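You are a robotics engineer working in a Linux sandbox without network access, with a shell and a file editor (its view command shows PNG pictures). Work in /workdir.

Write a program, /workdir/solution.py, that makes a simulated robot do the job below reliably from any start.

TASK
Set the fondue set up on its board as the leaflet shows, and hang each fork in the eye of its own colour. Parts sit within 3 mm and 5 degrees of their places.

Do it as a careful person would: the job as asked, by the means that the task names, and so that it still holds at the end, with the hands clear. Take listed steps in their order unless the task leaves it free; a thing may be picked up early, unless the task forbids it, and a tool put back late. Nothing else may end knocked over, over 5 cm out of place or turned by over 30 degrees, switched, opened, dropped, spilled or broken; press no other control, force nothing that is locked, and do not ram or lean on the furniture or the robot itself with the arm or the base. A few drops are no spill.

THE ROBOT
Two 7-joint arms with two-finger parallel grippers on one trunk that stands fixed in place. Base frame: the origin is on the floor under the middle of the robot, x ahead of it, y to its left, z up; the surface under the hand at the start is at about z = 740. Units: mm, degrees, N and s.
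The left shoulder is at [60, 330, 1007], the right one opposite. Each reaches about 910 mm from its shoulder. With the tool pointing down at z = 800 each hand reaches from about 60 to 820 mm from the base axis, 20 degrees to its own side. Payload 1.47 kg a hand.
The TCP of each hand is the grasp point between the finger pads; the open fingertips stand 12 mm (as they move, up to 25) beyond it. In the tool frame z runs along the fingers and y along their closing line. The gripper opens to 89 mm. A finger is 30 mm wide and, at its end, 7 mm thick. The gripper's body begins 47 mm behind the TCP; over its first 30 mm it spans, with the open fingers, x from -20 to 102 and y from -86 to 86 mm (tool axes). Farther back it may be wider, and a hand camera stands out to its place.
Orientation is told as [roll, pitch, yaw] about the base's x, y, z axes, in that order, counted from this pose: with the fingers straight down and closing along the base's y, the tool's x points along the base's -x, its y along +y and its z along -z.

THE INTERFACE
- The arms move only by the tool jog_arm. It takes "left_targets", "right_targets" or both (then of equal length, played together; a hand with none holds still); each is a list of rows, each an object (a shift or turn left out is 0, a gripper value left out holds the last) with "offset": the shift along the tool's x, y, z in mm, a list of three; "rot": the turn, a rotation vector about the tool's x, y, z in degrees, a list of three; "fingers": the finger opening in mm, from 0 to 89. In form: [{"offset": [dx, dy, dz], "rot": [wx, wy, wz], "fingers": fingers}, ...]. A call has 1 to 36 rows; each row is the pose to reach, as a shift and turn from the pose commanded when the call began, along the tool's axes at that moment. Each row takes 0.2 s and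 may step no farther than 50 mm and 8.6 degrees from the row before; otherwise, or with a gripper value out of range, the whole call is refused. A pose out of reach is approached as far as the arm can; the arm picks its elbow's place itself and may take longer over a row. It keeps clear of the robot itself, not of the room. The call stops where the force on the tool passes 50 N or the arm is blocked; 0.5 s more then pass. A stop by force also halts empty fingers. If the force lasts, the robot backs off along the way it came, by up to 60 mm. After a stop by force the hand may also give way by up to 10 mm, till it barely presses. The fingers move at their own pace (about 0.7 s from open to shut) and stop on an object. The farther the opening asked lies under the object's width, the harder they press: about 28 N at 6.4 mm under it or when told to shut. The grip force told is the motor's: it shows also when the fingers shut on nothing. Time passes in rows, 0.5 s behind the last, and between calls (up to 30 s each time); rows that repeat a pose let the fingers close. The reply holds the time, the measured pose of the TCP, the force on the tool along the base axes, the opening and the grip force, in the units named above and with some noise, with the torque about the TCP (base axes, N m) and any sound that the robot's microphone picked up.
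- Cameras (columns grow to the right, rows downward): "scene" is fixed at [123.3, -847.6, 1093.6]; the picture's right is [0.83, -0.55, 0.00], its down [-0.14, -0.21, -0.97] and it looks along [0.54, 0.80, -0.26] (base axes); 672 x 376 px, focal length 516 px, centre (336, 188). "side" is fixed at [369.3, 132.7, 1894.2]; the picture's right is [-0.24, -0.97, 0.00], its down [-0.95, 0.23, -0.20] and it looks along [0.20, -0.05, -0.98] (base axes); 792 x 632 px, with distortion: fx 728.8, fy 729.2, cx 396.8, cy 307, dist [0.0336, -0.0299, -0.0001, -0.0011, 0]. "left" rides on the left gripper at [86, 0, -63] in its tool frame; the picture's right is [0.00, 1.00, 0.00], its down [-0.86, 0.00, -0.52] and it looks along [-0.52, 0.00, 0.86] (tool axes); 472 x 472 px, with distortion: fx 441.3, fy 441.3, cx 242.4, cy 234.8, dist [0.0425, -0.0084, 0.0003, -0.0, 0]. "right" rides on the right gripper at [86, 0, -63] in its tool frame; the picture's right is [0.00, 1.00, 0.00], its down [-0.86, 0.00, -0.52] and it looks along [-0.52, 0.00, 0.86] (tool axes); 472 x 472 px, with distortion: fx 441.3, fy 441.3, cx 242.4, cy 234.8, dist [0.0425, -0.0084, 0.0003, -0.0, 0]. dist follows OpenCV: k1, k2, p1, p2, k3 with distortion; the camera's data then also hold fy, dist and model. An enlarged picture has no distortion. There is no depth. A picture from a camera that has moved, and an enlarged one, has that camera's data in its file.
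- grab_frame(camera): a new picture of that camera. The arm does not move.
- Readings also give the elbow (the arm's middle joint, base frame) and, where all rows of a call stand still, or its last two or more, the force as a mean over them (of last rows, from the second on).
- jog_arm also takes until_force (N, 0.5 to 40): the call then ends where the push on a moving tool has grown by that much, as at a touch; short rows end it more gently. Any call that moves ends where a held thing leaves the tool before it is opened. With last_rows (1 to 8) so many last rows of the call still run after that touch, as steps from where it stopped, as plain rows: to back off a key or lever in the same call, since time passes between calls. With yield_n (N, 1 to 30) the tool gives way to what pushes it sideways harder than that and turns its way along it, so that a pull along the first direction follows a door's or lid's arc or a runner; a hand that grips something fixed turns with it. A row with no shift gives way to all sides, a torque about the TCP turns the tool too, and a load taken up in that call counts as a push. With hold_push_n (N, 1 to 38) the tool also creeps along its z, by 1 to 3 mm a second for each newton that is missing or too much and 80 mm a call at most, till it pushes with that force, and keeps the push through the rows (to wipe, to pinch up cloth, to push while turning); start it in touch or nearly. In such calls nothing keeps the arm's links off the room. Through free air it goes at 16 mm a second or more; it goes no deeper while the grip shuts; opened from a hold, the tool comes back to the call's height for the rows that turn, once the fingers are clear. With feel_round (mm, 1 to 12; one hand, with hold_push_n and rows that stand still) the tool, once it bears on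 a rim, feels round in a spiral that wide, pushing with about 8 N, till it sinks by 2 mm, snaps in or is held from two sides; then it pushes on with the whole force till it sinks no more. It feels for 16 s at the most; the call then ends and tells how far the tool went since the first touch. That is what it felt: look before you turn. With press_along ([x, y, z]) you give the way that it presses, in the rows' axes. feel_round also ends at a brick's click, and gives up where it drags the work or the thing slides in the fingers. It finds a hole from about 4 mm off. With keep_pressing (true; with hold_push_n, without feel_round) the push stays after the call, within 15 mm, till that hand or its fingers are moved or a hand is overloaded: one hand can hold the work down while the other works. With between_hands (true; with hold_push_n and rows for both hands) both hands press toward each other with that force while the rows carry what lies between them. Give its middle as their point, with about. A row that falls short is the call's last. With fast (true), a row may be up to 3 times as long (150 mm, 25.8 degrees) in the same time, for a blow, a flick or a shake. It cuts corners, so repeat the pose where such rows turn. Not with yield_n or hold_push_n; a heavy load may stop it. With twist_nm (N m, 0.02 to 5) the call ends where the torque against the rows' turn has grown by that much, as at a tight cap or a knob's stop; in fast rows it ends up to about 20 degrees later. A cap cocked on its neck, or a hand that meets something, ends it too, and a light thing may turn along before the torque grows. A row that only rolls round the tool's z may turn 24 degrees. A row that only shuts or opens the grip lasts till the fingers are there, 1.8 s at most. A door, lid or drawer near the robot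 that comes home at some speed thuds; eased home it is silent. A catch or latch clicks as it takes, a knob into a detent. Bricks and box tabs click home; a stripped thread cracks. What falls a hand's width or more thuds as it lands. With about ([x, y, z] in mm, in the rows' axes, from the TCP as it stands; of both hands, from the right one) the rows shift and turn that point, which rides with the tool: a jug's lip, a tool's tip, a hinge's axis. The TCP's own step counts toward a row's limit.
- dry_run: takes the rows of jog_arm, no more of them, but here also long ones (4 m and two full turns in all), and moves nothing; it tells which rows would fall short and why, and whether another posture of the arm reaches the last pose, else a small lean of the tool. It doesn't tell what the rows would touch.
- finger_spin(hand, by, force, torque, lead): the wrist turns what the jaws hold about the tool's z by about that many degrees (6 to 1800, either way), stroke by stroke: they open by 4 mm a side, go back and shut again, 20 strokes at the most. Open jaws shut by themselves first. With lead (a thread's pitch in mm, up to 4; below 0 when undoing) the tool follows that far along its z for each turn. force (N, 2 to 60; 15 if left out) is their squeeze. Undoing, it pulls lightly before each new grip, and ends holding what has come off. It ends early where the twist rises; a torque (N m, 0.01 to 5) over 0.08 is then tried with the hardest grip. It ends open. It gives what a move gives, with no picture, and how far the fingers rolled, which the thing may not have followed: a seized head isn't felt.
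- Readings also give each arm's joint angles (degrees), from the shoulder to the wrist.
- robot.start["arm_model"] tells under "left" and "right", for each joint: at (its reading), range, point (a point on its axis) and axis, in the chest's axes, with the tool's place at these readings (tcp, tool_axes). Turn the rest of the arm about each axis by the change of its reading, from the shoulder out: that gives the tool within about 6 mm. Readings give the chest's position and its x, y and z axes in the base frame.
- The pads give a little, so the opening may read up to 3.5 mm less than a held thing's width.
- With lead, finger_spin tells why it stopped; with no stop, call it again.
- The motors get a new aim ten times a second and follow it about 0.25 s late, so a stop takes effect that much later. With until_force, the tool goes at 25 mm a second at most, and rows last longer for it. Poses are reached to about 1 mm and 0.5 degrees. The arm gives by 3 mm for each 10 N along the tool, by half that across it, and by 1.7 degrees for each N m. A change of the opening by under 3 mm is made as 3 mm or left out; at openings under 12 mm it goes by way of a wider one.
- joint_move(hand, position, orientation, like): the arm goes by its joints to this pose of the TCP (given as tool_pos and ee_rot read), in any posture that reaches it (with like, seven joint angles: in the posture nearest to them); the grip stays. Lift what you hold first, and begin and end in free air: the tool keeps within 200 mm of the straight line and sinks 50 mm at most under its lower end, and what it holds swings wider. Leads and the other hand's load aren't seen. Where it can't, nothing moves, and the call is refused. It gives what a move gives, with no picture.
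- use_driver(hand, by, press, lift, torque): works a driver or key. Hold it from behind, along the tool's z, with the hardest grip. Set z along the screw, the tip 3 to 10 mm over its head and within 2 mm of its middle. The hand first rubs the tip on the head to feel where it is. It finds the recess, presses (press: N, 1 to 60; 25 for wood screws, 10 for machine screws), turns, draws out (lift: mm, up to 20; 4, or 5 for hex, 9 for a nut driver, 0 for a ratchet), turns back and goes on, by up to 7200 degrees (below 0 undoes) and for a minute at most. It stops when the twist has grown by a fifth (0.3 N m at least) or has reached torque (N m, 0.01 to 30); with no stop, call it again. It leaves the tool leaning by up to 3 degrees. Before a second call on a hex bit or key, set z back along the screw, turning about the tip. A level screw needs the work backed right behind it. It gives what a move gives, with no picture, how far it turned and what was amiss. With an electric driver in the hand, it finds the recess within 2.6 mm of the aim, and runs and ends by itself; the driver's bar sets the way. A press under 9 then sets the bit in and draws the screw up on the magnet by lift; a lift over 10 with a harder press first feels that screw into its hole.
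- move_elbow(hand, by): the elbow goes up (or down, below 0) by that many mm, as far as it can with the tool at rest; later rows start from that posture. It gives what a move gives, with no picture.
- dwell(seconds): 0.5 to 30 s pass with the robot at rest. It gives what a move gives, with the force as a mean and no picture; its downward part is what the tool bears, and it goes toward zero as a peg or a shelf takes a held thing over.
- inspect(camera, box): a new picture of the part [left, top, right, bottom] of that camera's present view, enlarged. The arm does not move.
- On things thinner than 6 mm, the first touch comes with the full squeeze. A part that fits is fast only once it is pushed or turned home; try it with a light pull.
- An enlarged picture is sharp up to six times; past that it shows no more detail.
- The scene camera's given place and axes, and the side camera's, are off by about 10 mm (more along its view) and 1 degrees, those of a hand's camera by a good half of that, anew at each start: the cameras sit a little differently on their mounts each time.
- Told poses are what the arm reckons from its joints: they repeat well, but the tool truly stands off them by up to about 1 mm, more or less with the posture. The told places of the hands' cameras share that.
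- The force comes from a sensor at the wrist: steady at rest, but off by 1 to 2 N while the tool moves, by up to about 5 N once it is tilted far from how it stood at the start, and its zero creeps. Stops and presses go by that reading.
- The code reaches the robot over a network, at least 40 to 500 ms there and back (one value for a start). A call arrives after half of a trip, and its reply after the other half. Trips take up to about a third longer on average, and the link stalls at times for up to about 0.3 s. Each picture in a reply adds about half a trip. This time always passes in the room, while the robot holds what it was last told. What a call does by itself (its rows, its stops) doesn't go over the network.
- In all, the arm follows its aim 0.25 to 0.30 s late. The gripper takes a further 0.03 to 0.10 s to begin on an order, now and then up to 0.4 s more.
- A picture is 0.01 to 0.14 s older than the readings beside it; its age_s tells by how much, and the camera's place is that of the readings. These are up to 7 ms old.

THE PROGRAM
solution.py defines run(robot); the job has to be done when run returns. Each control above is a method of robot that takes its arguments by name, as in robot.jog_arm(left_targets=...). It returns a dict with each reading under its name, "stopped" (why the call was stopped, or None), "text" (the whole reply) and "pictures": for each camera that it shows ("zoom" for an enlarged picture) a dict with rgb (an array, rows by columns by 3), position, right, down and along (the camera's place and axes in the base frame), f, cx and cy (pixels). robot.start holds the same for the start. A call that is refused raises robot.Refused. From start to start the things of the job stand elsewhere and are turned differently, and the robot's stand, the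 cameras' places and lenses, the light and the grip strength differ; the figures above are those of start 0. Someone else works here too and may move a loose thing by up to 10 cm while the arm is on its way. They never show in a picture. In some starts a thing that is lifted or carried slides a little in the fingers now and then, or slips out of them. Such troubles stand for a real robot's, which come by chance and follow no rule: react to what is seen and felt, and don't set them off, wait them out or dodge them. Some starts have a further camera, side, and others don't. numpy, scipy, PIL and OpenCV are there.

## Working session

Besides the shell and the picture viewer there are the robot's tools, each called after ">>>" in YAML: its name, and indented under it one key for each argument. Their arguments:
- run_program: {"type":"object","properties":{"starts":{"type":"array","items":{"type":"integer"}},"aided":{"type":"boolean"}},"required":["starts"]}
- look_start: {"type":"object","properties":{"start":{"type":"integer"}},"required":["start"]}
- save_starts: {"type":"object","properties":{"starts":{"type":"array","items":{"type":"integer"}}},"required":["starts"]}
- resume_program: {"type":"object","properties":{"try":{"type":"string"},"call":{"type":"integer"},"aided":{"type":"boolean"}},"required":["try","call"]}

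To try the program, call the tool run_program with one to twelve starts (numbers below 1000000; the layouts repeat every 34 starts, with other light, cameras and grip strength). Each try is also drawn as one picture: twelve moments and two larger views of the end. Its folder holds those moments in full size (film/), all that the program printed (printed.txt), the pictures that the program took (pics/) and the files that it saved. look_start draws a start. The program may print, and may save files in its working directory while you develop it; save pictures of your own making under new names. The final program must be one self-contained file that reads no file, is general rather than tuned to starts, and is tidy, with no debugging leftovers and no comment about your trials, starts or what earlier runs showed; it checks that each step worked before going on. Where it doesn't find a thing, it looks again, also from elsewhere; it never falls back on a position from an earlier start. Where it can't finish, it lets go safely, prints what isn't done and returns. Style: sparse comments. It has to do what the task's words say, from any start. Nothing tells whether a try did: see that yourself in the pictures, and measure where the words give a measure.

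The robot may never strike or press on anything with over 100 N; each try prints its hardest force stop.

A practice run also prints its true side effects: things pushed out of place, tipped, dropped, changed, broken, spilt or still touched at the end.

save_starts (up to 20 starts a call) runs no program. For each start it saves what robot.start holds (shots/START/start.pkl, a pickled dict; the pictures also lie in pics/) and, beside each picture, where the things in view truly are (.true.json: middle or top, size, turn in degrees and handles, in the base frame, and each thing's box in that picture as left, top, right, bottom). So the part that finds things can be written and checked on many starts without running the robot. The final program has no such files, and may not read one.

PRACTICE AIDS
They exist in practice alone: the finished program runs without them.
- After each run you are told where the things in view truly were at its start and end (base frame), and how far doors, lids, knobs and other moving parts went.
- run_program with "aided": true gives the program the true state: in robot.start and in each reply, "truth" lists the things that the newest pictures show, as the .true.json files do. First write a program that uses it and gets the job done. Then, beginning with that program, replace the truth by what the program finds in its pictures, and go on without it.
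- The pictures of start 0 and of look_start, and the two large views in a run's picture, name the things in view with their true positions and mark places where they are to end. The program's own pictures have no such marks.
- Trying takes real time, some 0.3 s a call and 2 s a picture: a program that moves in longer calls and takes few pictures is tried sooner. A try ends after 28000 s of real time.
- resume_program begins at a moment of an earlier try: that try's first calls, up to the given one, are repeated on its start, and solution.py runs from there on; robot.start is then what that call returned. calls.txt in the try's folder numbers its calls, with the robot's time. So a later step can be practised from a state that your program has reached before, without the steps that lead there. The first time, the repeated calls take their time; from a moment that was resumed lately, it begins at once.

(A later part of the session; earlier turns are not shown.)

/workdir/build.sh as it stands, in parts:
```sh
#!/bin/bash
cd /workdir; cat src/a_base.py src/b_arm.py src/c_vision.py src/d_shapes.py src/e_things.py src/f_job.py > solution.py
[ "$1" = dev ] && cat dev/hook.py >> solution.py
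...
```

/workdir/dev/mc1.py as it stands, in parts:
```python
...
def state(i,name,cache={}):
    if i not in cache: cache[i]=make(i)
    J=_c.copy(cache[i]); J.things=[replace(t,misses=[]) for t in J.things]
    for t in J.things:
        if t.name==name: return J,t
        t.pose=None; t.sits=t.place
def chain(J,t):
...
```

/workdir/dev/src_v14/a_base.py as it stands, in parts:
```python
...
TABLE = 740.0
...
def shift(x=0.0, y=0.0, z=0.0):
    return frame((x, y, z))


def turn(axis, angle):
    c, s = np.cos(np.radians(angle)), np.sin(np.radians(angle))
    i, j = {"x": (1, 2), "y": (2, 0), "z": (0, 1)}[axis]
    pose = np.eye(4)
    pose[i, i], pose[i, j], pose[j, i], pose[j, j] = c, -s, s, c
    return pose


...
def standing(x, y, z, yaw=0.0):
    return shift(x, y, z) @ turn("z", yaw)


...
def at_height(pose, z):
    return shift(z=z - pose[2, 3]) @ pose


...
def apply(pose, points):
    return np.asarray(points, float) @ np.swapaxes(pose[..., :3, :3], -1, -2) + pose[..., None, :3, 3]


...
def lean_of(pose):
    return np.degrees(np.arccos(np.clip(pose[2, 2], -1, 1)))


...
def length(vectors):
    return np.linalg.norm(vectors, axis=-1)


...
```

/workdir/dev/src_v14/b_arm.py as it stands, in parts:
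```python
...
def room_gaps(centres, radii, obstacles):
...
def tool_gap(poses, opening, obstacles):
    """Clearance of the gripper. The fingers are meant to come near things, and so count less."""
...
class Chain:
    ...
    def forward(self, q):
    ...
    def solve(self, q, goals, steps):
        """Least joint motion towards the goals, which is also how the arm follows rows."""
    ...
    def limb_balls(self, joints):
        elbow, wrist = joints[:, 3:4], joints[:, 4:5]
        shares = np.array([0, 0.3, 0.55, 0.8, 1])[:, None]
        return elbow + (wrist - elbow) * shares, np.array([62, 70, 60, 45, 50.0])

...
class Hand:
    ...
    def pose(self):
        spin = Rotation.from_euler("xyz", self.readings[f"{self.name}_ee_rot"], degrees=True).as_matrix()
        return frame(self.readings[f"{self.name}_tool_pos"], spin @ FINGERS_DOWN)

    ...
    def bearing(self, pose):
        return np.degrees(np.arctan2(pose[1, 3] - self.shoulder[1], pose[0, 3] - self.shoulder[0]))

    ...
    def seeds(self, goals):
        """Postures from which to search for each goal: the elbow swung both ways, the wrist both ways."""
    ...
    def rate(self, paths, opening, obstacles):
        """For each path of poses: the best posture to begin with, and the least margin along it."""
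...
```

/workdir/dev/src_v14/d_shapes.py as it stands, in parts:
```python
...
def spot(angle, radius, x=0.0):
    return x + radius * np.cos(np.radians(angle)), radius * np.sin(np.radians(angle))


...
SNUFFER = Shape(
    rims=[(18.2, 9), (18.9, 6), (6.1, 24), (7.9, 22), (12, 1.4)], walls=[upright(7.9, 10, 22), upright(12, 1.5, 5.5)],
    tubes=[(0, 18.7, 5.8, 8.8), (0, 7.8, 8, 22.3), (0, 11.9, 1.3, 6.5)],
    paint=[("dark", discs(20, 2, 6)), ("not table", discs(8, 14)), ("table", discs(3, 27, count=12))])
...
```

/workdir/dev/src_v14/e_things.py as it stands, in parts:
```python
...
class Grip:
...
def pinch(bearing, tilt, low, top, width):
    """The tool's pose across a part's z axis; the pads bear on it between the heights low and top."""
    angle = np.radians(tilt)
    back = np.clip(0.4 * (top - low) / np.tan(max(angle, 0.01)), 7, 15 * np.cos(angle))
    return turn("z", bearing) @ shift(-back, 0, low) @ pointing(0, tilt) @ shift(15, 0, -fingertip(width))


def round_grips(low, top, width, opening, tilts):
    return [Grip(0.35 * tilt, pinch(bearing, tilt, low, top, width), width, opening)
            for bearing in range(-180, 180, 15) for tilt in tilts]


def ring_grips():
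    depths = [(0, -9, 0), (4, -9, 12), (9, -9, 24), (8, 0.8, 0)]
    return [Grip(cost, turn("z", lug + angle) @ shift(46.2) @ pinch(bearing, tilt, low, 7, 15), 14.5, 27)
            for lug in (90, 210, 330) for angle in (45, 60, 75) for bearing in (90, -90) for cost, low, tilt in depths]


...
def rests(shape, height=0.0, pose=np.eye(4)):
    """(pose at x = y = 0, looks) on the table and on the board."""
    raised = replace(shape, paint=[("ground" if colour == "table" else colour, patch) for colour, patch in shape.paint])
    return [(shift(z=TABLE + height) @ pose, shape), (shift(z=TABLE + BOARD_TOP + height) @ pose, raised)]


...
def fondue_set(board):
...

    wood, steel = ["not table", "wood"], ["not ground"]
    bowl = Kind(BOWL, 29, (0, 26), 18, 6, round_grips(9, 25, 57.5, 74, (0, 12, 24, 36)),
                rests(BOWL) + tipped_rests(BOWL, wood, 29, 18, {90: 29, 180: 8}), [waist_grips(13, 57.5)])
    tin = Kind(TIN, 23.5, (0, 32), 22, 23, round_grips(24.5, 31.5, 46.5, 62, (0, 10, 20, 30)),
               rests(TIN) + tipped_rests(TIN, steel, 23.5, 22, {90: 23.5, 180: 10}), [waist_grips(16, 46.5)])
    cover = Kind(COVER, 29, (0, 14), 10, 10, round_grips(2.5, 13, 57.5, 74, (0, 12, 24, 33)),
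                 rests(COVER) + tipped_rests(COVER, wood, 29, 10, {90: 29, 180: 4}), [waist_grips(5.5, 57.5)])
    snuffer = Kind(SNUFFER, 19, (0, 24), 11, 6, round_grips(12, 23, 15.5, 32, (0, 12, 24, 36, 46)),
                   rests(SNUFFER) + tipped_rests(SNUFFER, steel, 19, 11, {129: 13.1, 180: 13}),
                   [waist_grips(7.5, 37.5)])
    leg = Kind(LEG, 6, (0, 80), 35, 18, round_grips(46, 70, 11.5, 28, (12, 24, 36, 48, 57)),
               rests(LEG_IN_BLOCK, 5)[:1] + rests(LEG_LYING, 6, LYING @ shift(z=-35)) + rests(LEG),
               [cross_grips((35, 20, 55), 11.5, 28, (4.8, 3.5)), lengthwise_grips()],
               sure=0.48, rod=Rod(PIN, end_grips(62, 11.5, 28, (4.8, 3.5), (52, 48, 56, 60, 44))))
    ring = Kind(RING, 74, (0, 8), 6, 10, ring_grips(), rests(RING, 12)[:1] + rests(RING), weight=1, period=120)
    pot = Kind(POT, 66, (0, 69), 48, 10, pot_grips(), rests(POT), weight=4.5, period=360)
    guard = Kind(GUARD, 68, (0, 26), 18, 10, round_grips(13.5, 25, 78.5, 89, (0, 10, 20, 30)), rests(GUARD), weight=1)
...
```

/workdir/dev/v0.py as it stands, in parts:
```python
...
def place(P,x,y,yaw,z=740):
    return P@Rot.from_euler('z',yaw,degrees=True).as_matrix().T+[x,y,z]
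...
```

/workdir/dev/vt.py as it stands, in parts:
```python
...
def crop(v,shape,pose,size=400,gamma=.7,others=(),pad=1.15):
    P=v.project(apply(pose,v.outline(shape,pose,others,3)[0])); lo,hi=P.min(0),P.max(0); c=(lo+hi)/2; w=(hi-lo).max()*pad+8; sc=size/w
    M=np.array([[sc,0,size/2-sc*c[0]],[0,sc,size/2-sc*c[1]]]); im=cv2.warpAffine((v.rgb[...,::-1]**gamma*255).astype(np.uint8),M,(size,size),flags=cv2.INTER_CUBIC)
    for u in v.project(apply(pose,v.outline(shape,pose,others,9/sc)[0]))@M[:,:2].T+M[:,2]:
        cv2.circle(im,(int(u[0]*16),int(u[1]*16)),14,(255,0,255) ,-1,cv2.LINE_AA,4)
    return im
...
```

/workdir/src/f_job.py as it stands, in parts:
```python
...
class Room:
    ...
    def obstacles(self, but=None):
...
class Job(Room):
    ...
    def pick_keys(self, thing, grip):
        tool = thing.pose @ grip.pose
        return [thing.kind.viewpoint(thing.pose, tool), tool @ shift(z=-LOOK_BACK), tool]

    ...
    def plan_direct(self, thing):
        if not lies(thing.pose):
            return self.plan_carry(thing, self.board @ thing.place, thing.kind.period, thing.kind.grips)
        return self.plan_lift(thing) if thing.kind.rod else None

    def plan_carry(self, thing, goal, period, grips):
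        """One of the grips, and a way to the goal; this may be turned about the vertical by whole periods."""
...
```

View /workdir/dev/m.png

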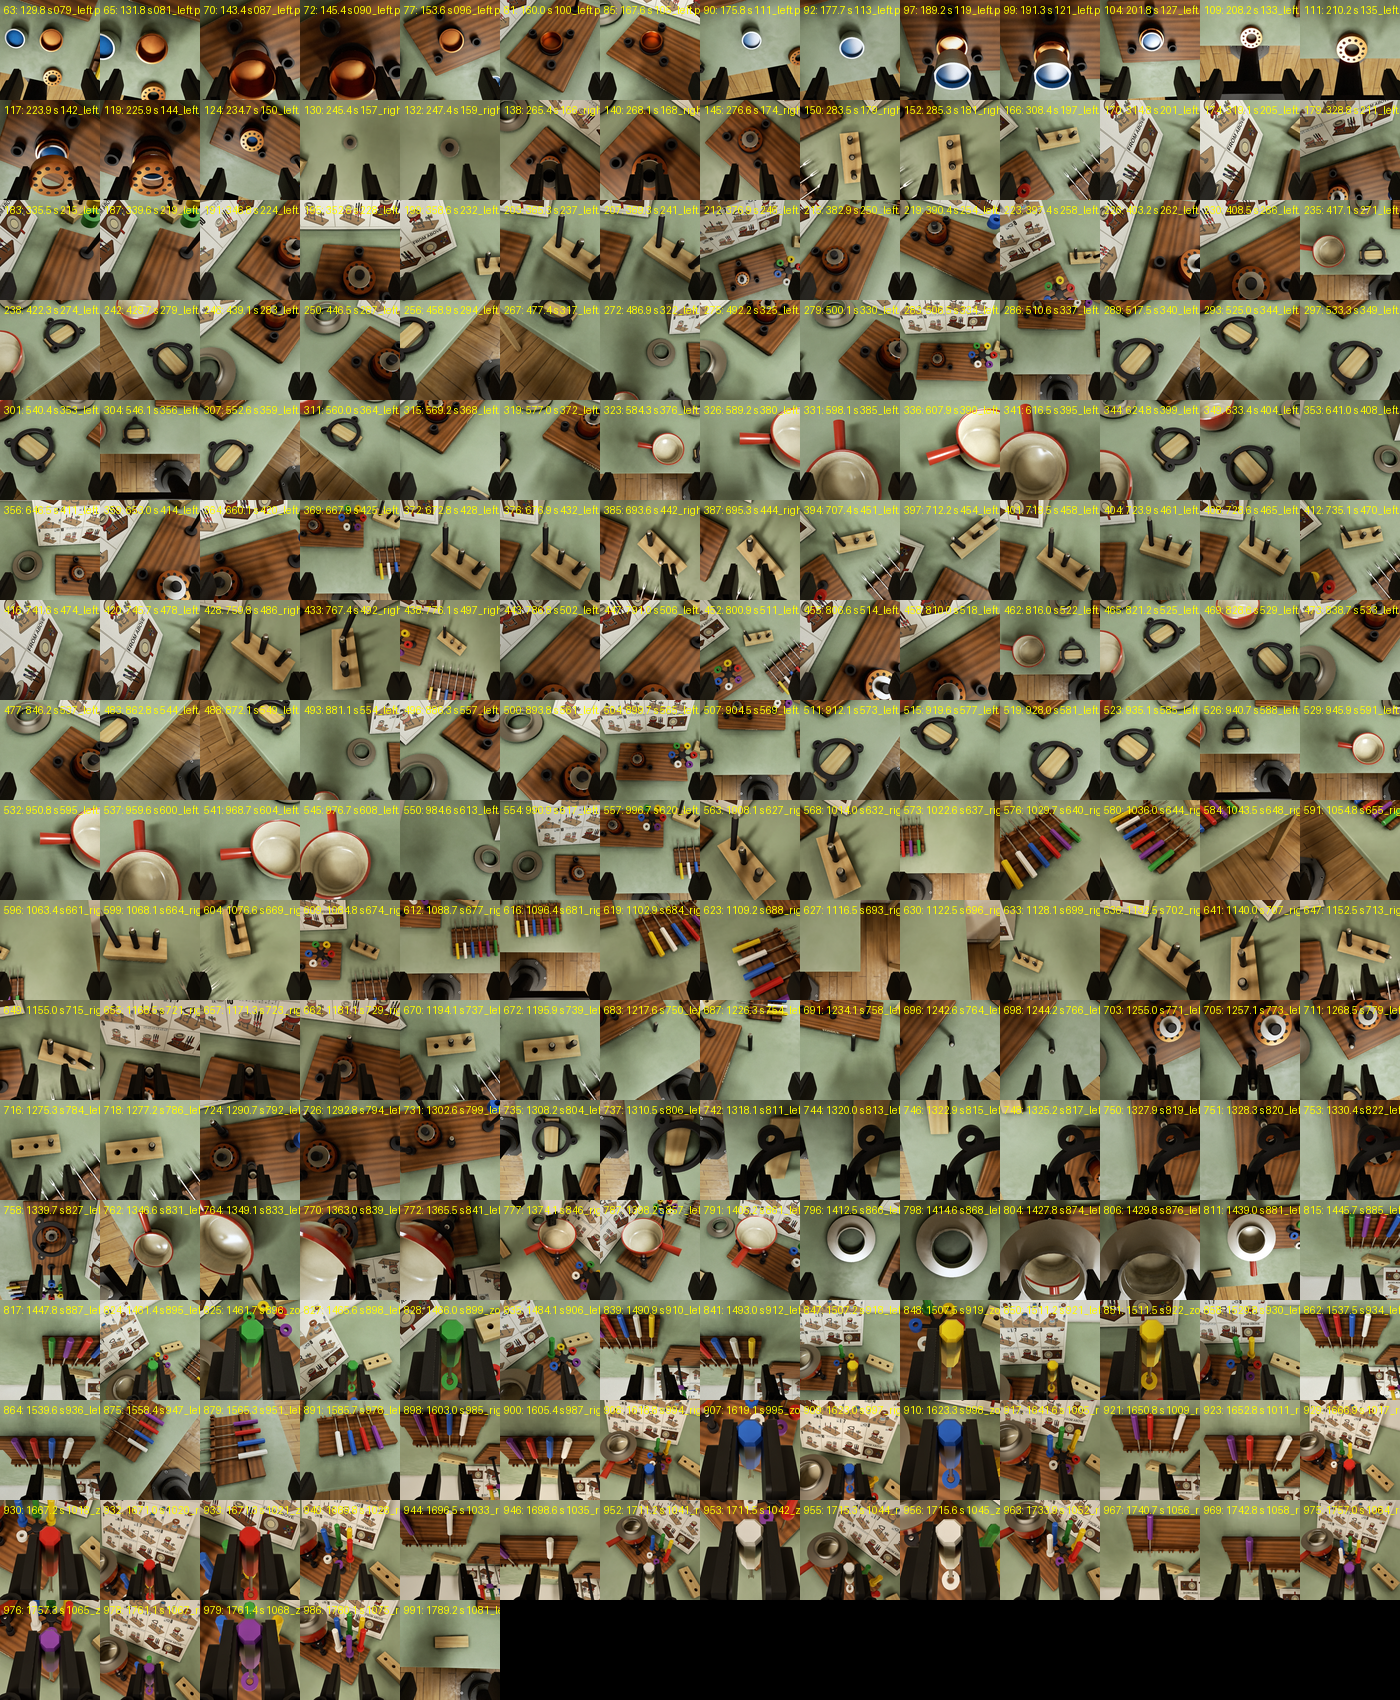

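```bash
cd /workdir && python - <<'EOF'
import glob
from PIL import Image, ImageDraw
r='runs/055_start788/pics/'
ns=['181','197','237','241','428','432','442','444','451','454','458','461','465','486','492','702','707','713','715','750']
M=Image.new('RGB',(1400,280*4))
for i,n in enumerate(ns):
    p=glob.glob(r+n+'_*.png')[0]
    im=Image.open(p).convert('RGB').crop((96,60,376,340)); ImageDraw.Draw(im).text((4,4),p.split('/')[-1],fill='red'); M.paste(im,(280*(i%5),280*(i//5)))
M.save('dev/m.png')
EOF
cat dev/t8.py; sed -n '150,167p;376,395p' runs/055_start788/calls.txt | awk '{printf "%s:%s:%s  ",$1,$2,$4} END{print ""}'; cat src/d_shapes.py | sed -n 40,72p
```

```text
# can a lying leg be taken, over a grid of places?
from t7 import *
def setup(i,upto):
    J=make(i)
    for t in J.things:
        if t.name==upto: return J,t
        t.pose=None; t.sits=t.place
def can(J,t):
    if J.plan_direct(t): return 'D'
    try: p=J.plan_stopover(t)
    except Setback: return '-'
    return 'E' if p.choice[0].opening==89 else 'c'
if __name__=='__main__':
  for i in eval(sys.argv[1]):
    J,t=setup(i,'leg 2'); t.looks=LEG_LYING; out=[]; t0=time.time(); lie=shift(z=6)@LYING@shift(z=-40)
    print(i,'leaflet',J.leaflet[:2,3],'board',J.board[:2,3])
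    for gap in (7,10,14):
        row=''
        for y in (-160,-80,0,80,160): t.pose=J.leaflet@shift(-gap,y)@turn('z',90)@lie; row+=can(J,t)
        print('  leaflet gap',gap,row,flush=True)
    for gap in (6.5,10):
        row=''
        for at,yaw in [((x,85+gap),0) for x in(-200,-100,0)]+[((x,-85-gap),0) for x in(-200,-100,0)]+[((55+gap,0),90),((-255-gap,0),90)]: t.pose=J.board@shift(*at)@turn('z',yaw)@lie; row+=can(J,t)
        print('  board gap',gap,row,'%.0fs'%(time.time()-t0),flush=True)
150:283.5:grab_frame  151:285.2:jog_arm  152:285.3:grab_frame  153:286.8:jog_arm  154:290.1:jog_arm  155:291.1:jog_arm  156:292.9:jog_arm  157:294.5:dwell  158:295.6:jog_arm  159:297.7:jog_arm  160:300.1:joint_move  161:301.6:joint_move  162:303.2:joint_move  163:304.7:joint_move  164:306.8:jog_arm  165:308.3:jog_arm  166:308.4:grab_frame  167:311.5:joint_move  376:676.9:grab_frame  377:680.2:jog_arm  378:682.6:joint_move  379:684.0:joint_move  380:686.1:joint_move  381:687.8:joint_move  382:690.0:joint_move  383:692.1:jog_arm  384:693.4:jog_arm  385:693.6:grab_frame  386:695.1:jog_arm  387:695.3:grab_frame  388:697.8:jog_arm  389:699.5:joint_move  390:701.9:joint_move  391:703.5:joint_move  392:705.0:joint_move  393:707.3:jog_arm  394:707.4:grab_frame  395:710.5:joint_move  
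    paint=[("dark", discs(EYE_TOP, 6, count=5))]
    + [(colour, discs(EYE_TOP, 8, count=5, at=at)) for colour, at in EYES.items()],
    reach=60)
BOARD_EDGES = replace(BOARD, paint=[])
EYE_RIMS = Backdrop(np.vstack([circle(11.1, EYE_TOP, 48, *at) for at in EYES.values()]))
BOWL = Shape(
    rims=[(29, 26), (26, 26), (29, 1)], tubes=[(25, 29, 0, 26), (0, 29, 0, 3)], walls=[upright(29, 1, 25)],
    paint=[("not table", discs(24, 6, 24)), ("wood", discs(24, 8, 20)), ("table", discs(8, 38, count=12))])
TIN = Shape(
    rims=[(23.5, 32), (20.4, 32), (23.5, 1)], tubes=[(0, 23.5, 0, 32)], walls=[upright(23.5, 1, 31)],
    paint=[("not table", discs(31, 6, 18)), ("blue", discs(28, 4, 12)), ("table", discs(10, 34, count=12))])
COVER = Shape(
    rims=[(28, 14), (13.7, 14), (29, 0.2)], tubes=[(13, 28.6, 0, 14)], walls=[upright(29, 1, 13)],
    paint=[("not table", discs(14, 17, 26)), ("wood", discs(14, 16.5, 26)), ("not wood", discs(7, 4)),
           ("table", discs(5, 37, count=12))])
SNUFFER = Shape(
    rims=[(18.2, 9), (18.9, 6), (6.1, 24), (7.9, 22), (12, 1.4)], walls=[upright(7.9, 10, 22), upright(12, 1.5, 5.5)],
    tubes=[(0, 18.7, 5.8, 8.8), (0, 7.8, 8, 22.3), (0, 11.9, 1.3, 6.5)],
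    paint=[("dark", discs(20, 2, 6)), ("not table", discs(8, 14)), ("table", discs(3, 27, count=12))])
LEG = Shape(
    rims=[(2.5, 80), (4, 78.3), (4, 70), (5.8, 70), (5.9, 1.2)], tubes=[(0, 5.8, 0, 70), (0, 3.9, 70, 78.3)],
    walls=[upright(5.9, 3, 69), upright(4, 71, 78)], paint=[("dark", np.vstack([discs(z, 4.7) for z in (15, 40, 66)]))])
LEG_LYING = replace(LEG, reach=60, paint=[
    ("dark", segment((0, 0, 30), (0, 0, 40), 3)), ("dark", segment((0, 0, 0), (0, 0, 68), 8)),
    ("not dark", np.vstack([segment((0, y, -10), (0, y, 80), 5) for y in (14, -14)] + [(0, 0, -9), (0, 0, 86)]))])
PIN = Shape(rims=[(2.5, 80)], walls=[upright(4, 71, 78)])
LEG_IN_BLOCK = Shape(
    rims=[(4, 78.3), (5.8, 70), (6.1, 20)], tubes=LEG.tubes, walls=[upright(5.9, 22, 69)],
    paint=[("dark", discs(45, 3)), ("dark", discs(27, 3)), ("not dark", discs(80, 1, count=4)),
           ("not dark", discs(45, 13, count=12)), ("pale", discs(21, 15, count=12))])
RING = Shape(
    rims=[(54, 8), (54, 0), (43.9, 8), (42, 6), (42, 0)]
    + [(radius, z, *at) for at in LUGS for radius in (11.5, 4.9) for z in (0, 8)],
```

View /workdir/dev/m.png

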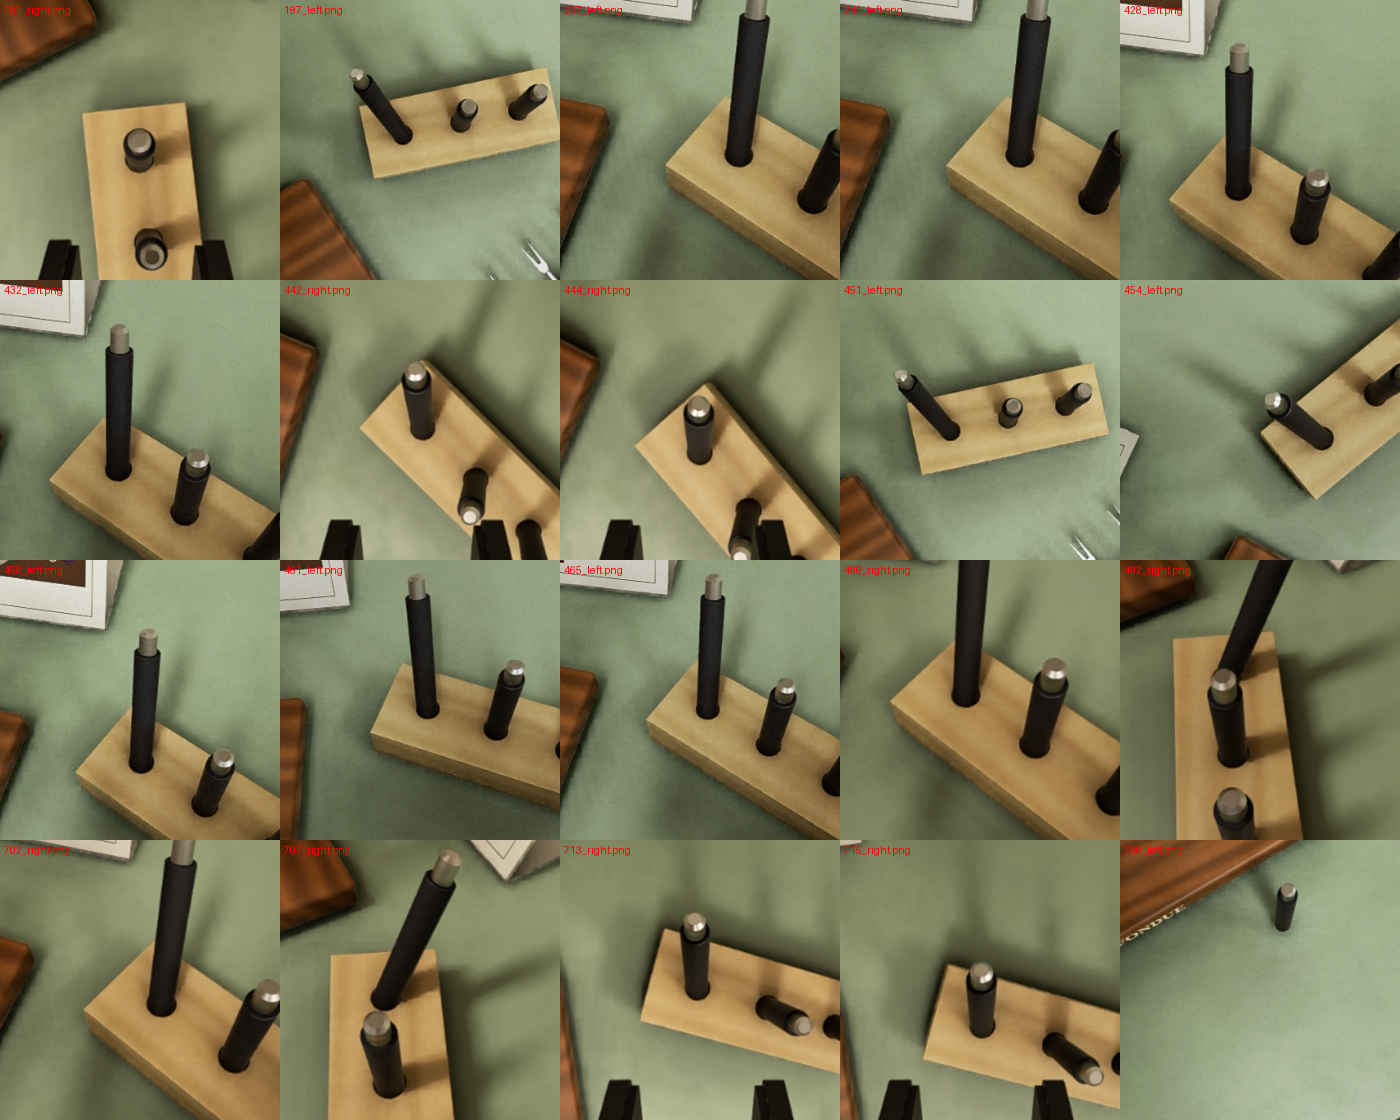

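```bash
cd /workdir && cat dev/t7.py; cat dev/t6.py | head -50; cat dev/off.py 2>/dev/null | head -30
```

```text
from vt import *
from kin1 import layout
from w1 import tname
import pickle
class Rb: pass
def make(i):
    r=Rb(); r.start=pickle.load(open(f'/workdir/shots/{i}/start.pkl','rb')); J=Job(r); D=layout(i); J.board=tpose(D['fondue board'][0]); J.things=fondue_set(J.board); J.surveyed=True
    # leaflet from the fixed cameras
    vs=[]
    for c in ('side','scene'):
        if c in r.start['pictures']:
            h=FH('x'); h.gap=89; p=r.start['pictures'][c]; R=np.transpose([p[k] for k in('right','down','along')]); h.pose=frame(p['position'],Rotation.from_matrix(R).as_matrix())@inverse(CAMERA)
            v=View(p,h); v.maps[h.mount.tobytes()]=np.full((400,400),1e4,np.float32); u=v.project(apply(J.board,[(x,y,0) for x in range(-350,200,20) for y in(-130,-150,-170,-200)])); m=np.median(sample(v.rgb,u),0); h.balance=np.float32(np.array([.86,1,.72])*m[1]/m); vs.append(v)
    J.find_leaflet(vs[:1])
    F={c:tpose(D[c+' fondue fork'][0]) for c in EYES if c+' fondue fork' in D}; F['purple']=between(F['red'],F['green'],[.5])[0]
    legs=[tpose(t) for t in D['stove leg']]
    J.surveyed=False
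    J.brink=BR.get(i,282)
    for t in J.things:
        t.looks=t.kind.rests[0][1]
        t.pose=F[t.name.split()[0]] if 'fork' in t.name else legs.pop() if 'leg' in t.name else tpose(D[tname(t.name)][0])
        if 'ring' in t.name: t.holder=[prism(t.pose,TABLE+12,half=(58,19))]
        else: J.note(t,t.pose,t.looks,[])
    J.surveyed=True
    return J
BR={}
if __name__=='__main__':
  for i in eval(sys.argv[1]):
    J=make(i); out=[]; t0=time.time()
    for t in J.things:
        k=t.kind; n=t.name.split()[0 if k.hangs else -1][:3]
        p=J.plan_direct(t)
        if p is None:
            try:
                p=J.plan_stopover(t); t.pose=p.choice[2]; n+='(STOP %s%.0f)'%(p.hand.name[0],p.margin); p=J.plan_direct(t)
            except Setback: n+='(NOSTOP)'
        if lies(t.pose):
            q=p and J.plan_stand(p.hand,t,p.choice[0])
            out.append(n+(':NONE' if p is None else ':%s%.0f,%.0f'%(p.hand.name[0],p.margin,q.margin)))
        else:
            out.append(n+(':NONE' if p is None else ':%s%.0f/%.0f'%(p.hand.name[0],180-lean_of(p.choice[0].pose),p.margin)))
        t.pose=None; t.sits=t.place
    print(i,' '.join(out),'%.0fs'%(time.time()-t0),flush=True)
import sys,time; sys.path[:0]=['.','dev']
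from solution import *
from kin1 import layout
import pickle
for i in eval(sys.argv[1]):
    S=pickle.load(open(f'shots/{i}/start.pkl','rb')); D=layout(i); tr=[t for v in D.values() for t in v]
    L,R=Hand(None,S,'left'),Hand(None,S,'right'); s=Sim(tr); out=[]; t0=time.time()
    for n in ORDER:
        if n not in s.P: continue
        p=s.plan((L,R),n)
        out.append(n[:4]+(':NONE' if p is None else ':%s%.0f/%.0f'%(p.hand.name[0],180-lean_of(p.choice[0]),p.margin))); s.P[n]=s.seat(n); s.done.add(n)
    u=s.eye('red')[:2,3]-R.shoulder[:2]
    for c in sorted(EYES,key=lambda c:-s.eye(c)[:2,3]@u):
        if c not in s.P: continue
        p,q=s.planfork((L,R),c); out.append(c[0]+(':NONE' if p is None else ':%s%.0f'%(p.hand.name[0],p.margin)+(',NONE' if q is None else ',%d/%.0f'%(q.choice,q.margin)))); s.P[c]=s.eye(c); s.done.add(c)
    print(i,' '.join(out),'%.0fs'%(time.time()-t0),flush=True)
# offline views of an unaided run, with the cameras calibrated as the program does it
import sys,json,glob,cv2,numpy as np
sys.path.insert(0,'/workdir')
import solution as S
from solution import *
np.set_printoptions(precision=1,suppress=True,linewidth=190)
class H:
    def __init__(s,n): s.name=n; s.mount=np.eye(4); s.balance=np.ones(3,np.float32); s.gap=89; s.pose=np.eye(4)
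HS={n:H(n) for n in('left','right')}
def view(run,num,gap=89):
    f=glob.glob('%s/pics/%03d_*.png'%(run,num))[0]; p=json.load(open(f[:-3]+'json')); p['rgb']=cv2.imread(f)[...,::-1].copy()
    h=HS[f.split('_')[-1][:-4]]; h.gap=gap
    R=Rotation.from_matrix(np.transpose([p[k] for k in('right','down','along')])).as_matrix()
    h.pose=frame(p['position'],R)@inverse(CAMERA)
    v=View(p,h); v.src=p['rgb']; return v
def cal(run,st,nums,board):
    sv=[view(run,n) for n in st]; h=sv[0].hand; h.balance=np.median([white_balance(v) for v in sv],0)
    vs=[view(run,n) for n in nums]; ps=[track(v,BOARD,board,level(BOARD,22,4,12),(10,10,10,1,1,3)).pose for v in vs]
    b,c,m=calibrate(vs,BOARD,ps,board); h.mount=c; h.mount=h.mount@squint(sv,310); print(h.name,as_six(h.mount),b[:3,3],m); return b
def draw(v,items,sc=2):
    im=cv2.resize(v.src[...,::-1].copy(),None,fx=sc,fy=sc,interpolation=cv2.INTER_CUBIC)
    for shape,pose,col in items:
        pts=v.outline(shape,pose)[0]
        for q in v.project(apply(pose,pts)): cv2.circle(im,tuple(int(x) for x in (q+.5)*sc),1,col,-1)
    return im
```

```bash
cd /workdir/dev && head -12 vt.py && cat > mv1.py <<'EOF'
# can a part be taken after it has been moved by 100 mm?
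from mc1 import *
part,names,dirs=int(sys.argv[1]),sys.argv[2].split(','),eval(sys.argv[3]); n=bad=0
for i in range(part,34,2):
    for name in names:
        row=''; t0=time.time()
        for d in dirs:
            J,t=state(i,name); h=min(J.hands,key=lambda h:length(t.pose[:2,3]-h.shoulder[:2]))
            t.pose=shift(*spot(h.bearing(t.pose)+d,100))@t.pose
            if 'ring' in name: t.pose=at_height(t.pose,TABLE); t.holder=[]
            if room_gaps(t.pose[None,:3,3]*(1,1,0),t.kind.radius,J.obstacles(but=t))[0]<8 or t.pose[0,3]<J.brink+t.kind.radius: row+=' .'; continue
            P=t.pose; r=chain(J,t); n+=1; bad+=r.endswith('-'); row+=' '+r
            if r!='D': row+='(%d:%.0f,%.0f r%.0f g%.0f)'%(d,*P[:2,3],length(P[:2,3]-h.shoulder[:2]),room_gaps(P[None,:3,3]*(1,1,0),t.kind.radius,J.obstacles(but=t))[0])
        print(i,name,row,'%.0fs'%(time.time()-t0),flush=True)
print(n,'bad',bad)
EOF
export OMP_NUM_THREADS=1 OPENBLAS_NUM_THREADS=1; (timeout 280 python mv1.py 0 snuffer,pot 0,50,-50 > mv0.txt 2>&1 & timeout 280 python mv1.py 1 snuffer,pot 0,50,-50 > mv1.txt 2>&1; wait); cat mv0.txt mv1.txt
```

```text
import sys,time; sys.path[:0]=['/workdir/dev']
from lg import *
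exec(''.join(open('/workdir/src/'+f).read() for f in ('a_base.py','b_arm.py','c_vision.py','d_shapes.py','e_things.py','f_job.py')))
np.set_printoptions(precision=2,suppress=True,linewidth=190)
class FH:
    def __init__(s,n): s.name=n; s.mount=np.eye(4); s.balance=np.ones(3,np.float32)
def views(run,want=None):
    L=load(run); H={n:FH(n) for n in('left','right')}; V=[]
    for l in L:
        if want and not any(w in l['tag'] for w in want): continue
        h=H[l['hand']]; r=l['read']; h.gap=r[h.name+'_finger_gap']; h.pose=frame(r[h.name+'_tool_pos'])
        v=View(l['pic'],h); v.tag=l['tag']; v.l=l; V.append(v)
0 snuffer  D D D 2s
0 pot  D D D 1s
2 snuffer  D D D 2s
2 pot  sD(0:784,416 r729 g93) sD(50:739,488 r697 g147) D 4s
4 snuffer  D D D 3s
4 pot  D D D 1s
6 snuffer  D D D 2s
6 pot  D D D 1s
8 snuffer  D D D 2s
8 pot  D D D 1s
10 snuffer  D D D 2s
10 pot  D D D 1s
12 snuffer  -(0:965,-220 r912 g80) D D 1s
12 pot  D D . 1s
14 snuffer  D D D 1s
14 pot  D D D 1s
16 snuffer  D . D 2s
16 pot  D D D 1s
18 snuffer  D D D 2s
18 pot  D D D 1s
20 snuffer  -(0:962,-242 r906 g113) D D 2s
20 pot  sD(0:818,532 r784 g121) sD(50:763,597 r752 g175) sD(-50:803,449 r752 g38) 6s
22 snuffer  D D D 2s
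22 pot  D D D 1s
24 snuffer  D D D 2s
24 pot  D D D 1s
26 snuffer  -(0:962,-259 r904 g85) -(50:920,-186 r872 g20) D 6s
26 pot  D D D 1s
28 snuffer  -(0:901,-630 r893 g253) D D 2s
28 pot  D D D 1s
30 snuffer  D D D 3s
30 pot  D D D 1s
32 snuffer  D D D 3s
32 pot  D D . 1s
99 bad 5
1 snuffer  D D D 3s
1 pot  D D . 1s
3 snuffer  D D D 2s
3 pot  D D . 0s
5 snuffer  D D D 3s
5 pot  D D D 1s
7 snuffer  -(0:993,-228 r939 g51) . -(-50:966,-308 r906 g121) 1s
7 pot  D D D 1s
9 snuffer  D D D 2s
9 pot  sD(0:775,456 r726 g65) D . 2s
11 snuffer  D D D 2s
11 pot  D D D 1s
13 snuffer  D D D 3s
13 pot  sD(0:920,436 r866 g178) sD(50:875,508 r834 g211) sD(-50:894,356 r834 g103) 5s
15 snuffer  D D D 2s
15 pot  D D D 1s
17 snuffer  D D D 3s
17 pot  D D D 1s
19 snuffer  D D D 2s
19 pot  D D . 1s
21 snuffer  D D D 2s
21 pot  D D D 1s
23 snuffer  -(0:968,-291 r909 g91) -(50:929,-216 r876 g16) D 2s
23 pot  D D D 1s
25 snuffer  D D D 2s
25 pot  D D . 1s
27 snuffer  D D D 2s
27 pot  sD(0:772,458 r723 g72) sD(50:723,527 r692 g135) . 4s
29 snuffer  D D D 2s
29 pot  D D D 1s
31 snuffer  D . D 1s
31 pot  sD(0:785,520 r750 g108) sD(50:731,585 r718 g159) sD(-50:770,437 r718 g25) 6s
33 snuffer  D D D 2s
33 pot  D D D 1s
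94 bad 4
```

```bash
cd /workdir && python - <<'EOF'
p='src/e_things.py'; s=open(p).read()
old='''def ring_grips():'''
new='''def knob_grips():
    """Grips on the snuffer. The flat ones reach farthest; their lower corners go past the short knob."""
    flat = [Grip(0.35 * tilt, turn("z", bearing) @ shift(8) @ pinch(0, tilt, 12, 23, 15.5), 15.5, 32)
            for bearing in range(-180, 180, 15) for tilt in (54, 60, 65)]
    return round_grips(12, 23, 15.5, 32, (0, 12, 24, 36, 46)) + flat


def ring_grips():'''
assert s.count(old)==1; s=s.replace(old,new)
old='''round_grips(12, 23, 15.5, 32, (0, 12, 24, 36, 46)),
                   rests(SNUFFER)'''
new='''knob_grips(),
                   rests(SNUFFER)'''
assert s.count(old)==1; s=s.replace(old,new)
open(p,'w').write(s)
EOF
cd dev && cat > mv2.py <<'EOF'
from mc1 import *
for i in eval(sys.argv[1]):
    row=''; t0=time.time()
    for far,d in [(0,0),(50,0),(70,0),(85,0),(100,0),(100,25),(100,-25),(100,50),(100,-50),(70,50),(50,80),(100,80)]:
        J,t=state(i,'snuffer'); h=J.hands[1]
        t.pose=shift(*spot(h.bearing(t.pose)+d,far))@t.pose; g=room_gaps(t.pose[None,:3,3]*(1,1,0),t.kind.radius,J.obstacles(but=t))[0]
        if g<8: row+=' .'; continue
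        r=length(t.pose[:2,3]-h.shoulder[:2]); p=J.plan_direct(t)
        row+=' r%.0f/g%.0f:'%(r,g)+('%.0f(%.0f)'%(180-lean_of(p.choice[0].pose),p.margin) if p else chain(J,t))
    print(i,row,'%.0fs'%(time.time()-t0),flush=True)
EOF
export OMP_NUM_THREADS=1 OPENBLAS_NUM_THREADS=1; (python mv2.py 7,12,20 > mv0.txt 2>&1 & python mv2.py 23,26,28 > mv1.txt 2>&1; wait); cat mv0.txt mv1.txt
(timeout 250 python mv1.py 0 "stove ring,splash guard" 0,60,-60,120,-120,180 > mv0.txt 2>&1 & timeout 250 python mv1.py 1 "stove ring,splash guard" 0,60,-60,120,-120,180 > mv1.txt 2>&1; wait); grep -h '(\|bad' mv0.txt mv1.txt
```

```text
7  r839/g45:36(29) r889/g44:- r909/g47:- r924/g49:- r939/g51:- . r930/g92:- . r906/g121:- . . . 6s
12  r812/g109:36(30) r862/g84:46(25) r882/g79:46(7) r897/g78:- r912/g80:- r903/g37:- r903/g121:- r879/g9:46(13) r879/g156:46(14) r859/g39:46(27) r822/g69:36(30) r835/g45:36(30) 8s
20  r806/g91:24(26) r856/g127:46(30) r876/g121:46(18) r891/g117:- r906/g113:- r897/g75:- r897/g156:- r873/g49:54(14) r873/g173:46(21) r852/g76:46(30) r816/g90:24(18) r829/g41:36(8) 9s
23  r809/g95:36(30) r859/g93:46(27) r879/g92:46(15) r894/g91:- r909/g91:- r900/g49:- r900/g133:- r876/g16:sD r876/g169:46(18) r855/g39:46(16) r819/g45:36(30) . 11s
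26  r804/g76:24(25) r854/g98:36(11) r874/g93:46(17) r889/g89:- r904/g85:- r896/g47:- r896/g129:- r872/g20:sD r872/g146:46(22) r851/g47:46(16) r815/g61:36(17) r828/g11:sD 15s
28  r793/g167:24(11) r843/g208:36(27) r863/g226:46(29) r878/g239:46(16) r893/g253:- r884/g228:60(7) r884/g265:65(6) r861/g194:46(27) r861/g265:46(29) r840/g181:36(30) r803/g149:24(11) r816/g144:36(30) 8s
22 stove ring  . -(60:564,371 r506 g35) . -(120:464,380 r407 g130) -(-120:449,208 r407 g99) -(180:407,299 r348 g165) 57s
97 bad 4
15 stove ring  . . -(-60:523,51 r540 g35) -(120:494,249 r442 g92) -(-120:430,88 r442 g129) -(180:416,187 r383 g159) 50s
19 stove ring  . . . . -(-120:429,148 r411 g102) -(180:402,244 r352 g105) 19s
99 bad 6
```

```bash
cd /workdir/dev && cat > mv3.py <<'EOF'
from mc1 import *
J,t=state(23,'snuffer'); h=J.hands[1]; t.pose=standing(971,-289,TABLE,0); obs=J.obstacles(but=t)
for tilt in (46,54,60,65,70):
  for b in (0,):
    g=Grip(0,turn('z',h.bearing(t.pose)+b)@shift(8*(tilt>50))@pinch(0,tilt,12,23,15.5),15.5,32)
    keys=J.pick_keys(t,g)+[shift(z=50)@t.pose@g.pose]
    out=[]
    for k in keys:
        q,m,_=h.rate(k[None,None],32,obs); poses,jac,joints=h.chain.forward(q); limbs,radii=h.chain.limb_balls(joints)
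        out.append('st %.0f m %.0f (lim %.0f ease %.0f above %.0f) gap %.0f'%(length(apply(k,[(0,0,-247)])[0]-h.shoulder),m[0],2.5*np.degrees(np.minimum(q-h.chain.low,h.chain.high-q).min()),450*np.sqrt(abs(np.linalg.eigvalsh(jac@np.swapaxes(jac,1,2))[0,0])),(limbs[...,2]-radii).min()-TABLE-80,tool_gap(k[None],32,obs)[0]))
    print(tilt,b,' | '.join(out))
print(np.degrees(h.chain.low),np.degrees(h.chain.high))
for i in range(34):
    J,t=state(i,'stove ring'); place=J.board@t.place; p=J.plan_direct(t); s='%.0f(%.0f)'%(180-lean_of(p.choice[0].pose),p.margin) if p else '-'
    d=min(length(place[:2,3]-h.shoulder[:2]) for h in J.hands)
    if d<600: continue
    t.pose=at_height(t.pose,TABLE); t.holder=[]; row=[]
    for tilt in (0,7,12):
        grips=[Grip(0,turn("z",lug+angle)@shift(46.2)@pinch(bearing,tilt,0.8,7,15),14.5,27) for lug in(90,210,330) for angle in(45,60,75) for bearing in(90,-90)]
        p=J.plan_carry(t,place,120,grips); row.append('%.0f'%p.margin if p else '-')
    print(i,'place r %.0f'%d,'on slat',s,'on table',row,flush=True)
EOF
OMP_NUM_THREADS=1 python mv3.py
```

```text
46 0 st 648 m 30 (lim 167 ease 48 above 157) gap 134 | st 669 m 30 (lim 128 ease 35 above 75) gap 74 | st 722 m -1 (lim 103 ease 24 above 33) gap 69 | st 720 m -1 (lim 107 ease 18 above 79) gap 69
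54 0 st 611 m 30 (lim 173 ease 58 above 124) gap 148 | st 647 m 30 (lim 126 ease 41 above 33) gap 75 | st 707 m -1 (lim 10 ease 22 above -10) gap 50 | st 703 m -1 (lim 112 ease 28 above 47) gap 69
60 0 st 587 m 30 (lim 173 ease 63 above 98) gap 128 | st 628 m 25 (lim 117 ease 26 above 25) gap 68 | st 693 m -1 (lim 35 ease 12 above -29) gap 31 | st 687 m -1 (lim 73 ease 4 above 17) gap 70
65 0 st 571 m 30 (lim 170 ease 65 above 75) gap 113 | st 618 m 9 (lim 16 ease 29 above 15) gap 39 | st 685 m -1 (lim 0 ease 6 above -29) gap 15 | st 678 m -1 (lim 97 ease 26 above -3) gap 70
70 0 st 558 m 30 (lim 156 ease 66 above 53) gap 98 | st 611 m -1 (lim 0 ease 30 above 84) gap 15 | st 681 m -1 (lim 42 ease 4 above -74) gap -1 | st 672 m -1 (lim 54 ease 4 above -29) gap 64
[-175. -116. -175.   -3. -175.  -95. -175.] [175. 118. 175. 181. 175. 178. 175.]
0 place r 677 on slat 12(25) on table ['28', '30', '30']
2 place r 698 on slat 24(25) on table ['10', '16', '30']
3 place r 679 on slat 12(25) on table ['26', '30', '30']
5 place r 614 on slat 0(24) on table ['30', '30', '30']
6 place r 641 on slat 0(24) on table ['30', '30', '30']
7 place r 655 on slat 0(24) on table ['30', '30', '30']
8 place r 623 on slat 0(24) on table ['30', '30', '30']
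9 place r 651 on slat 12(25) on table ['30', '30', '30']
10 place r 666 on slat 12(25) on table ['30', '30', '30']
11 place r 655 on slat 12(25) on table ['30', '30', '30']
12 place r 638 on slat 0(24) on table ['30', '30', '30']
13 place r 679 on slat 12(25) on table ['26', '30', '30']
14 place r 618 on slat 0(24) on table ['30', '30', '30']
15 place r 731 on slat 24(20) on table ['-', '-', '21']
16 place r 644 on slat 0(24) on table ['30', '30', '30']
18 place r 663 on slat 12(25) on table ['30', '30', '30']
19 place r 703 on slat 24(25) on table ['-', '-', '30']
20 place r 610 on slat 0(24) on table ['30', '30', '30']
22 place r 727 on slat 24(25) on table ['-', '-', '-']
26 place r 657 on slat 0(24) on table ['29', '30', '30']
27 place r 638 on slat 0(24) on table ['30', '30', '30']
28 place r 631 on slat 12(25) on table ['29', '30', '30']
31 place r 646 on slat 12(25) on table ['30', '30', '30']
33 place r 654 on slat 0(24) on table ['30', '30', '30']
```

```bash
cd /workdir/dev && cat > mv4.py <<'EOF'
from mc1 import *
J,t=state(23,'snuffer'); h=J.hands[1]; obs=J.obstacles(but=t)
print(h.chain.points, h.chain.axes)
for tilt in (46,54,60,65,70):
  for b in (0,15,30):
    row=[]
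    for r in range(880,961,10):
        P=standing(h.shoulder[0]+r,h.shoulder[1],TABLE,0)
        k=P@turn('z',b)@shift(8*(tilt>50))@pinch(0,tilt,12,23,15.5)
        s=h.seeds(k[None])[0]; q,ok=h.chain.solve(s,np.tile(k,(len(s),1,1)),80); q16,ok16=h.chain.solve(s,np.tile(k,(len(s),1,1)),16)
        if not ok.any(): row.append('%d:-'%r); continue
        q=q[ok]; poses,jac,joints=h.chain.forward(q); limbs,radii=h.chain.limb_balls(joints)
        ease=450*np.sqrt(abs(np.linalg.eigvalsh(jac@np.swapaxes(jac,1,2))[:,0])); ab=(limbs[...,2]-radii).min(1)-TABLE; lim=np.degrees(np.minimum(q-h.chain.low,h.chain.high-q).min(1))
        j=np.min([ease,ab-40,2.5*lim],0).argmax()
        row.append('%d:e%.0f,a%.0f%s'%(r,ease[j],ab[j],'' if ok16.any() else '!'))
    print(tilt,b,' '.join(row))
EOF
OMP_NUM_THREADS=1 python mv4.py
```

```text
[[  60. -330. 1007.]
 [  60. -330. 1007.]
 [  41. -467. 1265.]
 [  83. -441. 1282.]
 [ 365. -237. 1332.]
 [ 365. -237. 1332.]
 [ 423. -188. 1235.]] [[ 0.  0.  1.]
 [-1.  0.  0.]
 [-0. -0.  1.]
 [-1.  1.  0.]
 [ 1.  1. -0.]
 [-1.  1. -0.]
 [ 0. -0. -1.]]
46 0 880:e13,a107 890:- 900:- 910:- 920:- 930:- 940:- 950:- 960:-
46 15 880:e2,a113 890:- 900:- 910:- 920:- 930:- 940:- 950:- 960:-
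46 30 880:- 890:- 900:- 910:- 920:- 930:- 940:- 950:- 960:-
54 0 880:e17,a72 890:- 900:- 910:- 920:- 930:- 940:- 950:- 960:-
54 15 880:e12,a92 890:- 900:- 910:- 920:- 930:- 940:- 950:- 960:-
54 30 880:- 890:- 900:- 910:- 920:- 930:- 940:- 950:- 960:-
60 0 880:e12,a60 890:e4,a45 900:- 910:- 920:- 930:- 940:- 950:- 960:-
60 15 880:e18,a78 890:e4,a65 900:- 910:- 920:- 930:- 940:- 950:- 960:-
60 30 880:- 890:- 900:- 910:- 920:- 930:- 940:- 950:- 960:-
65 0 880:e7,a49 890:e3,a22 900:- 910:- 920:- 930:- 940:- 950:- 960:-
65 15 880:e21,a66 890:e6,a61 900:- 910:- 920:- 930:- 940:- 950:- 960:-
65 30 880:e0,a78 890:- 900:- 910:- 920:- 930:- 940:- 950:- 960:-
70 0 880:e2,a26 890:- 900:- 910:- 920:- 930:- 940:- 950:- 960:-
70 15 880:e19,a72 890:e6,a64 900:- 910:- 920:- 930:- 940:- 950:- 960:-
70 30 880:e7,a55 890:- 900:- 910:- 920:- 930:- 940:- 950:- 960:-
```

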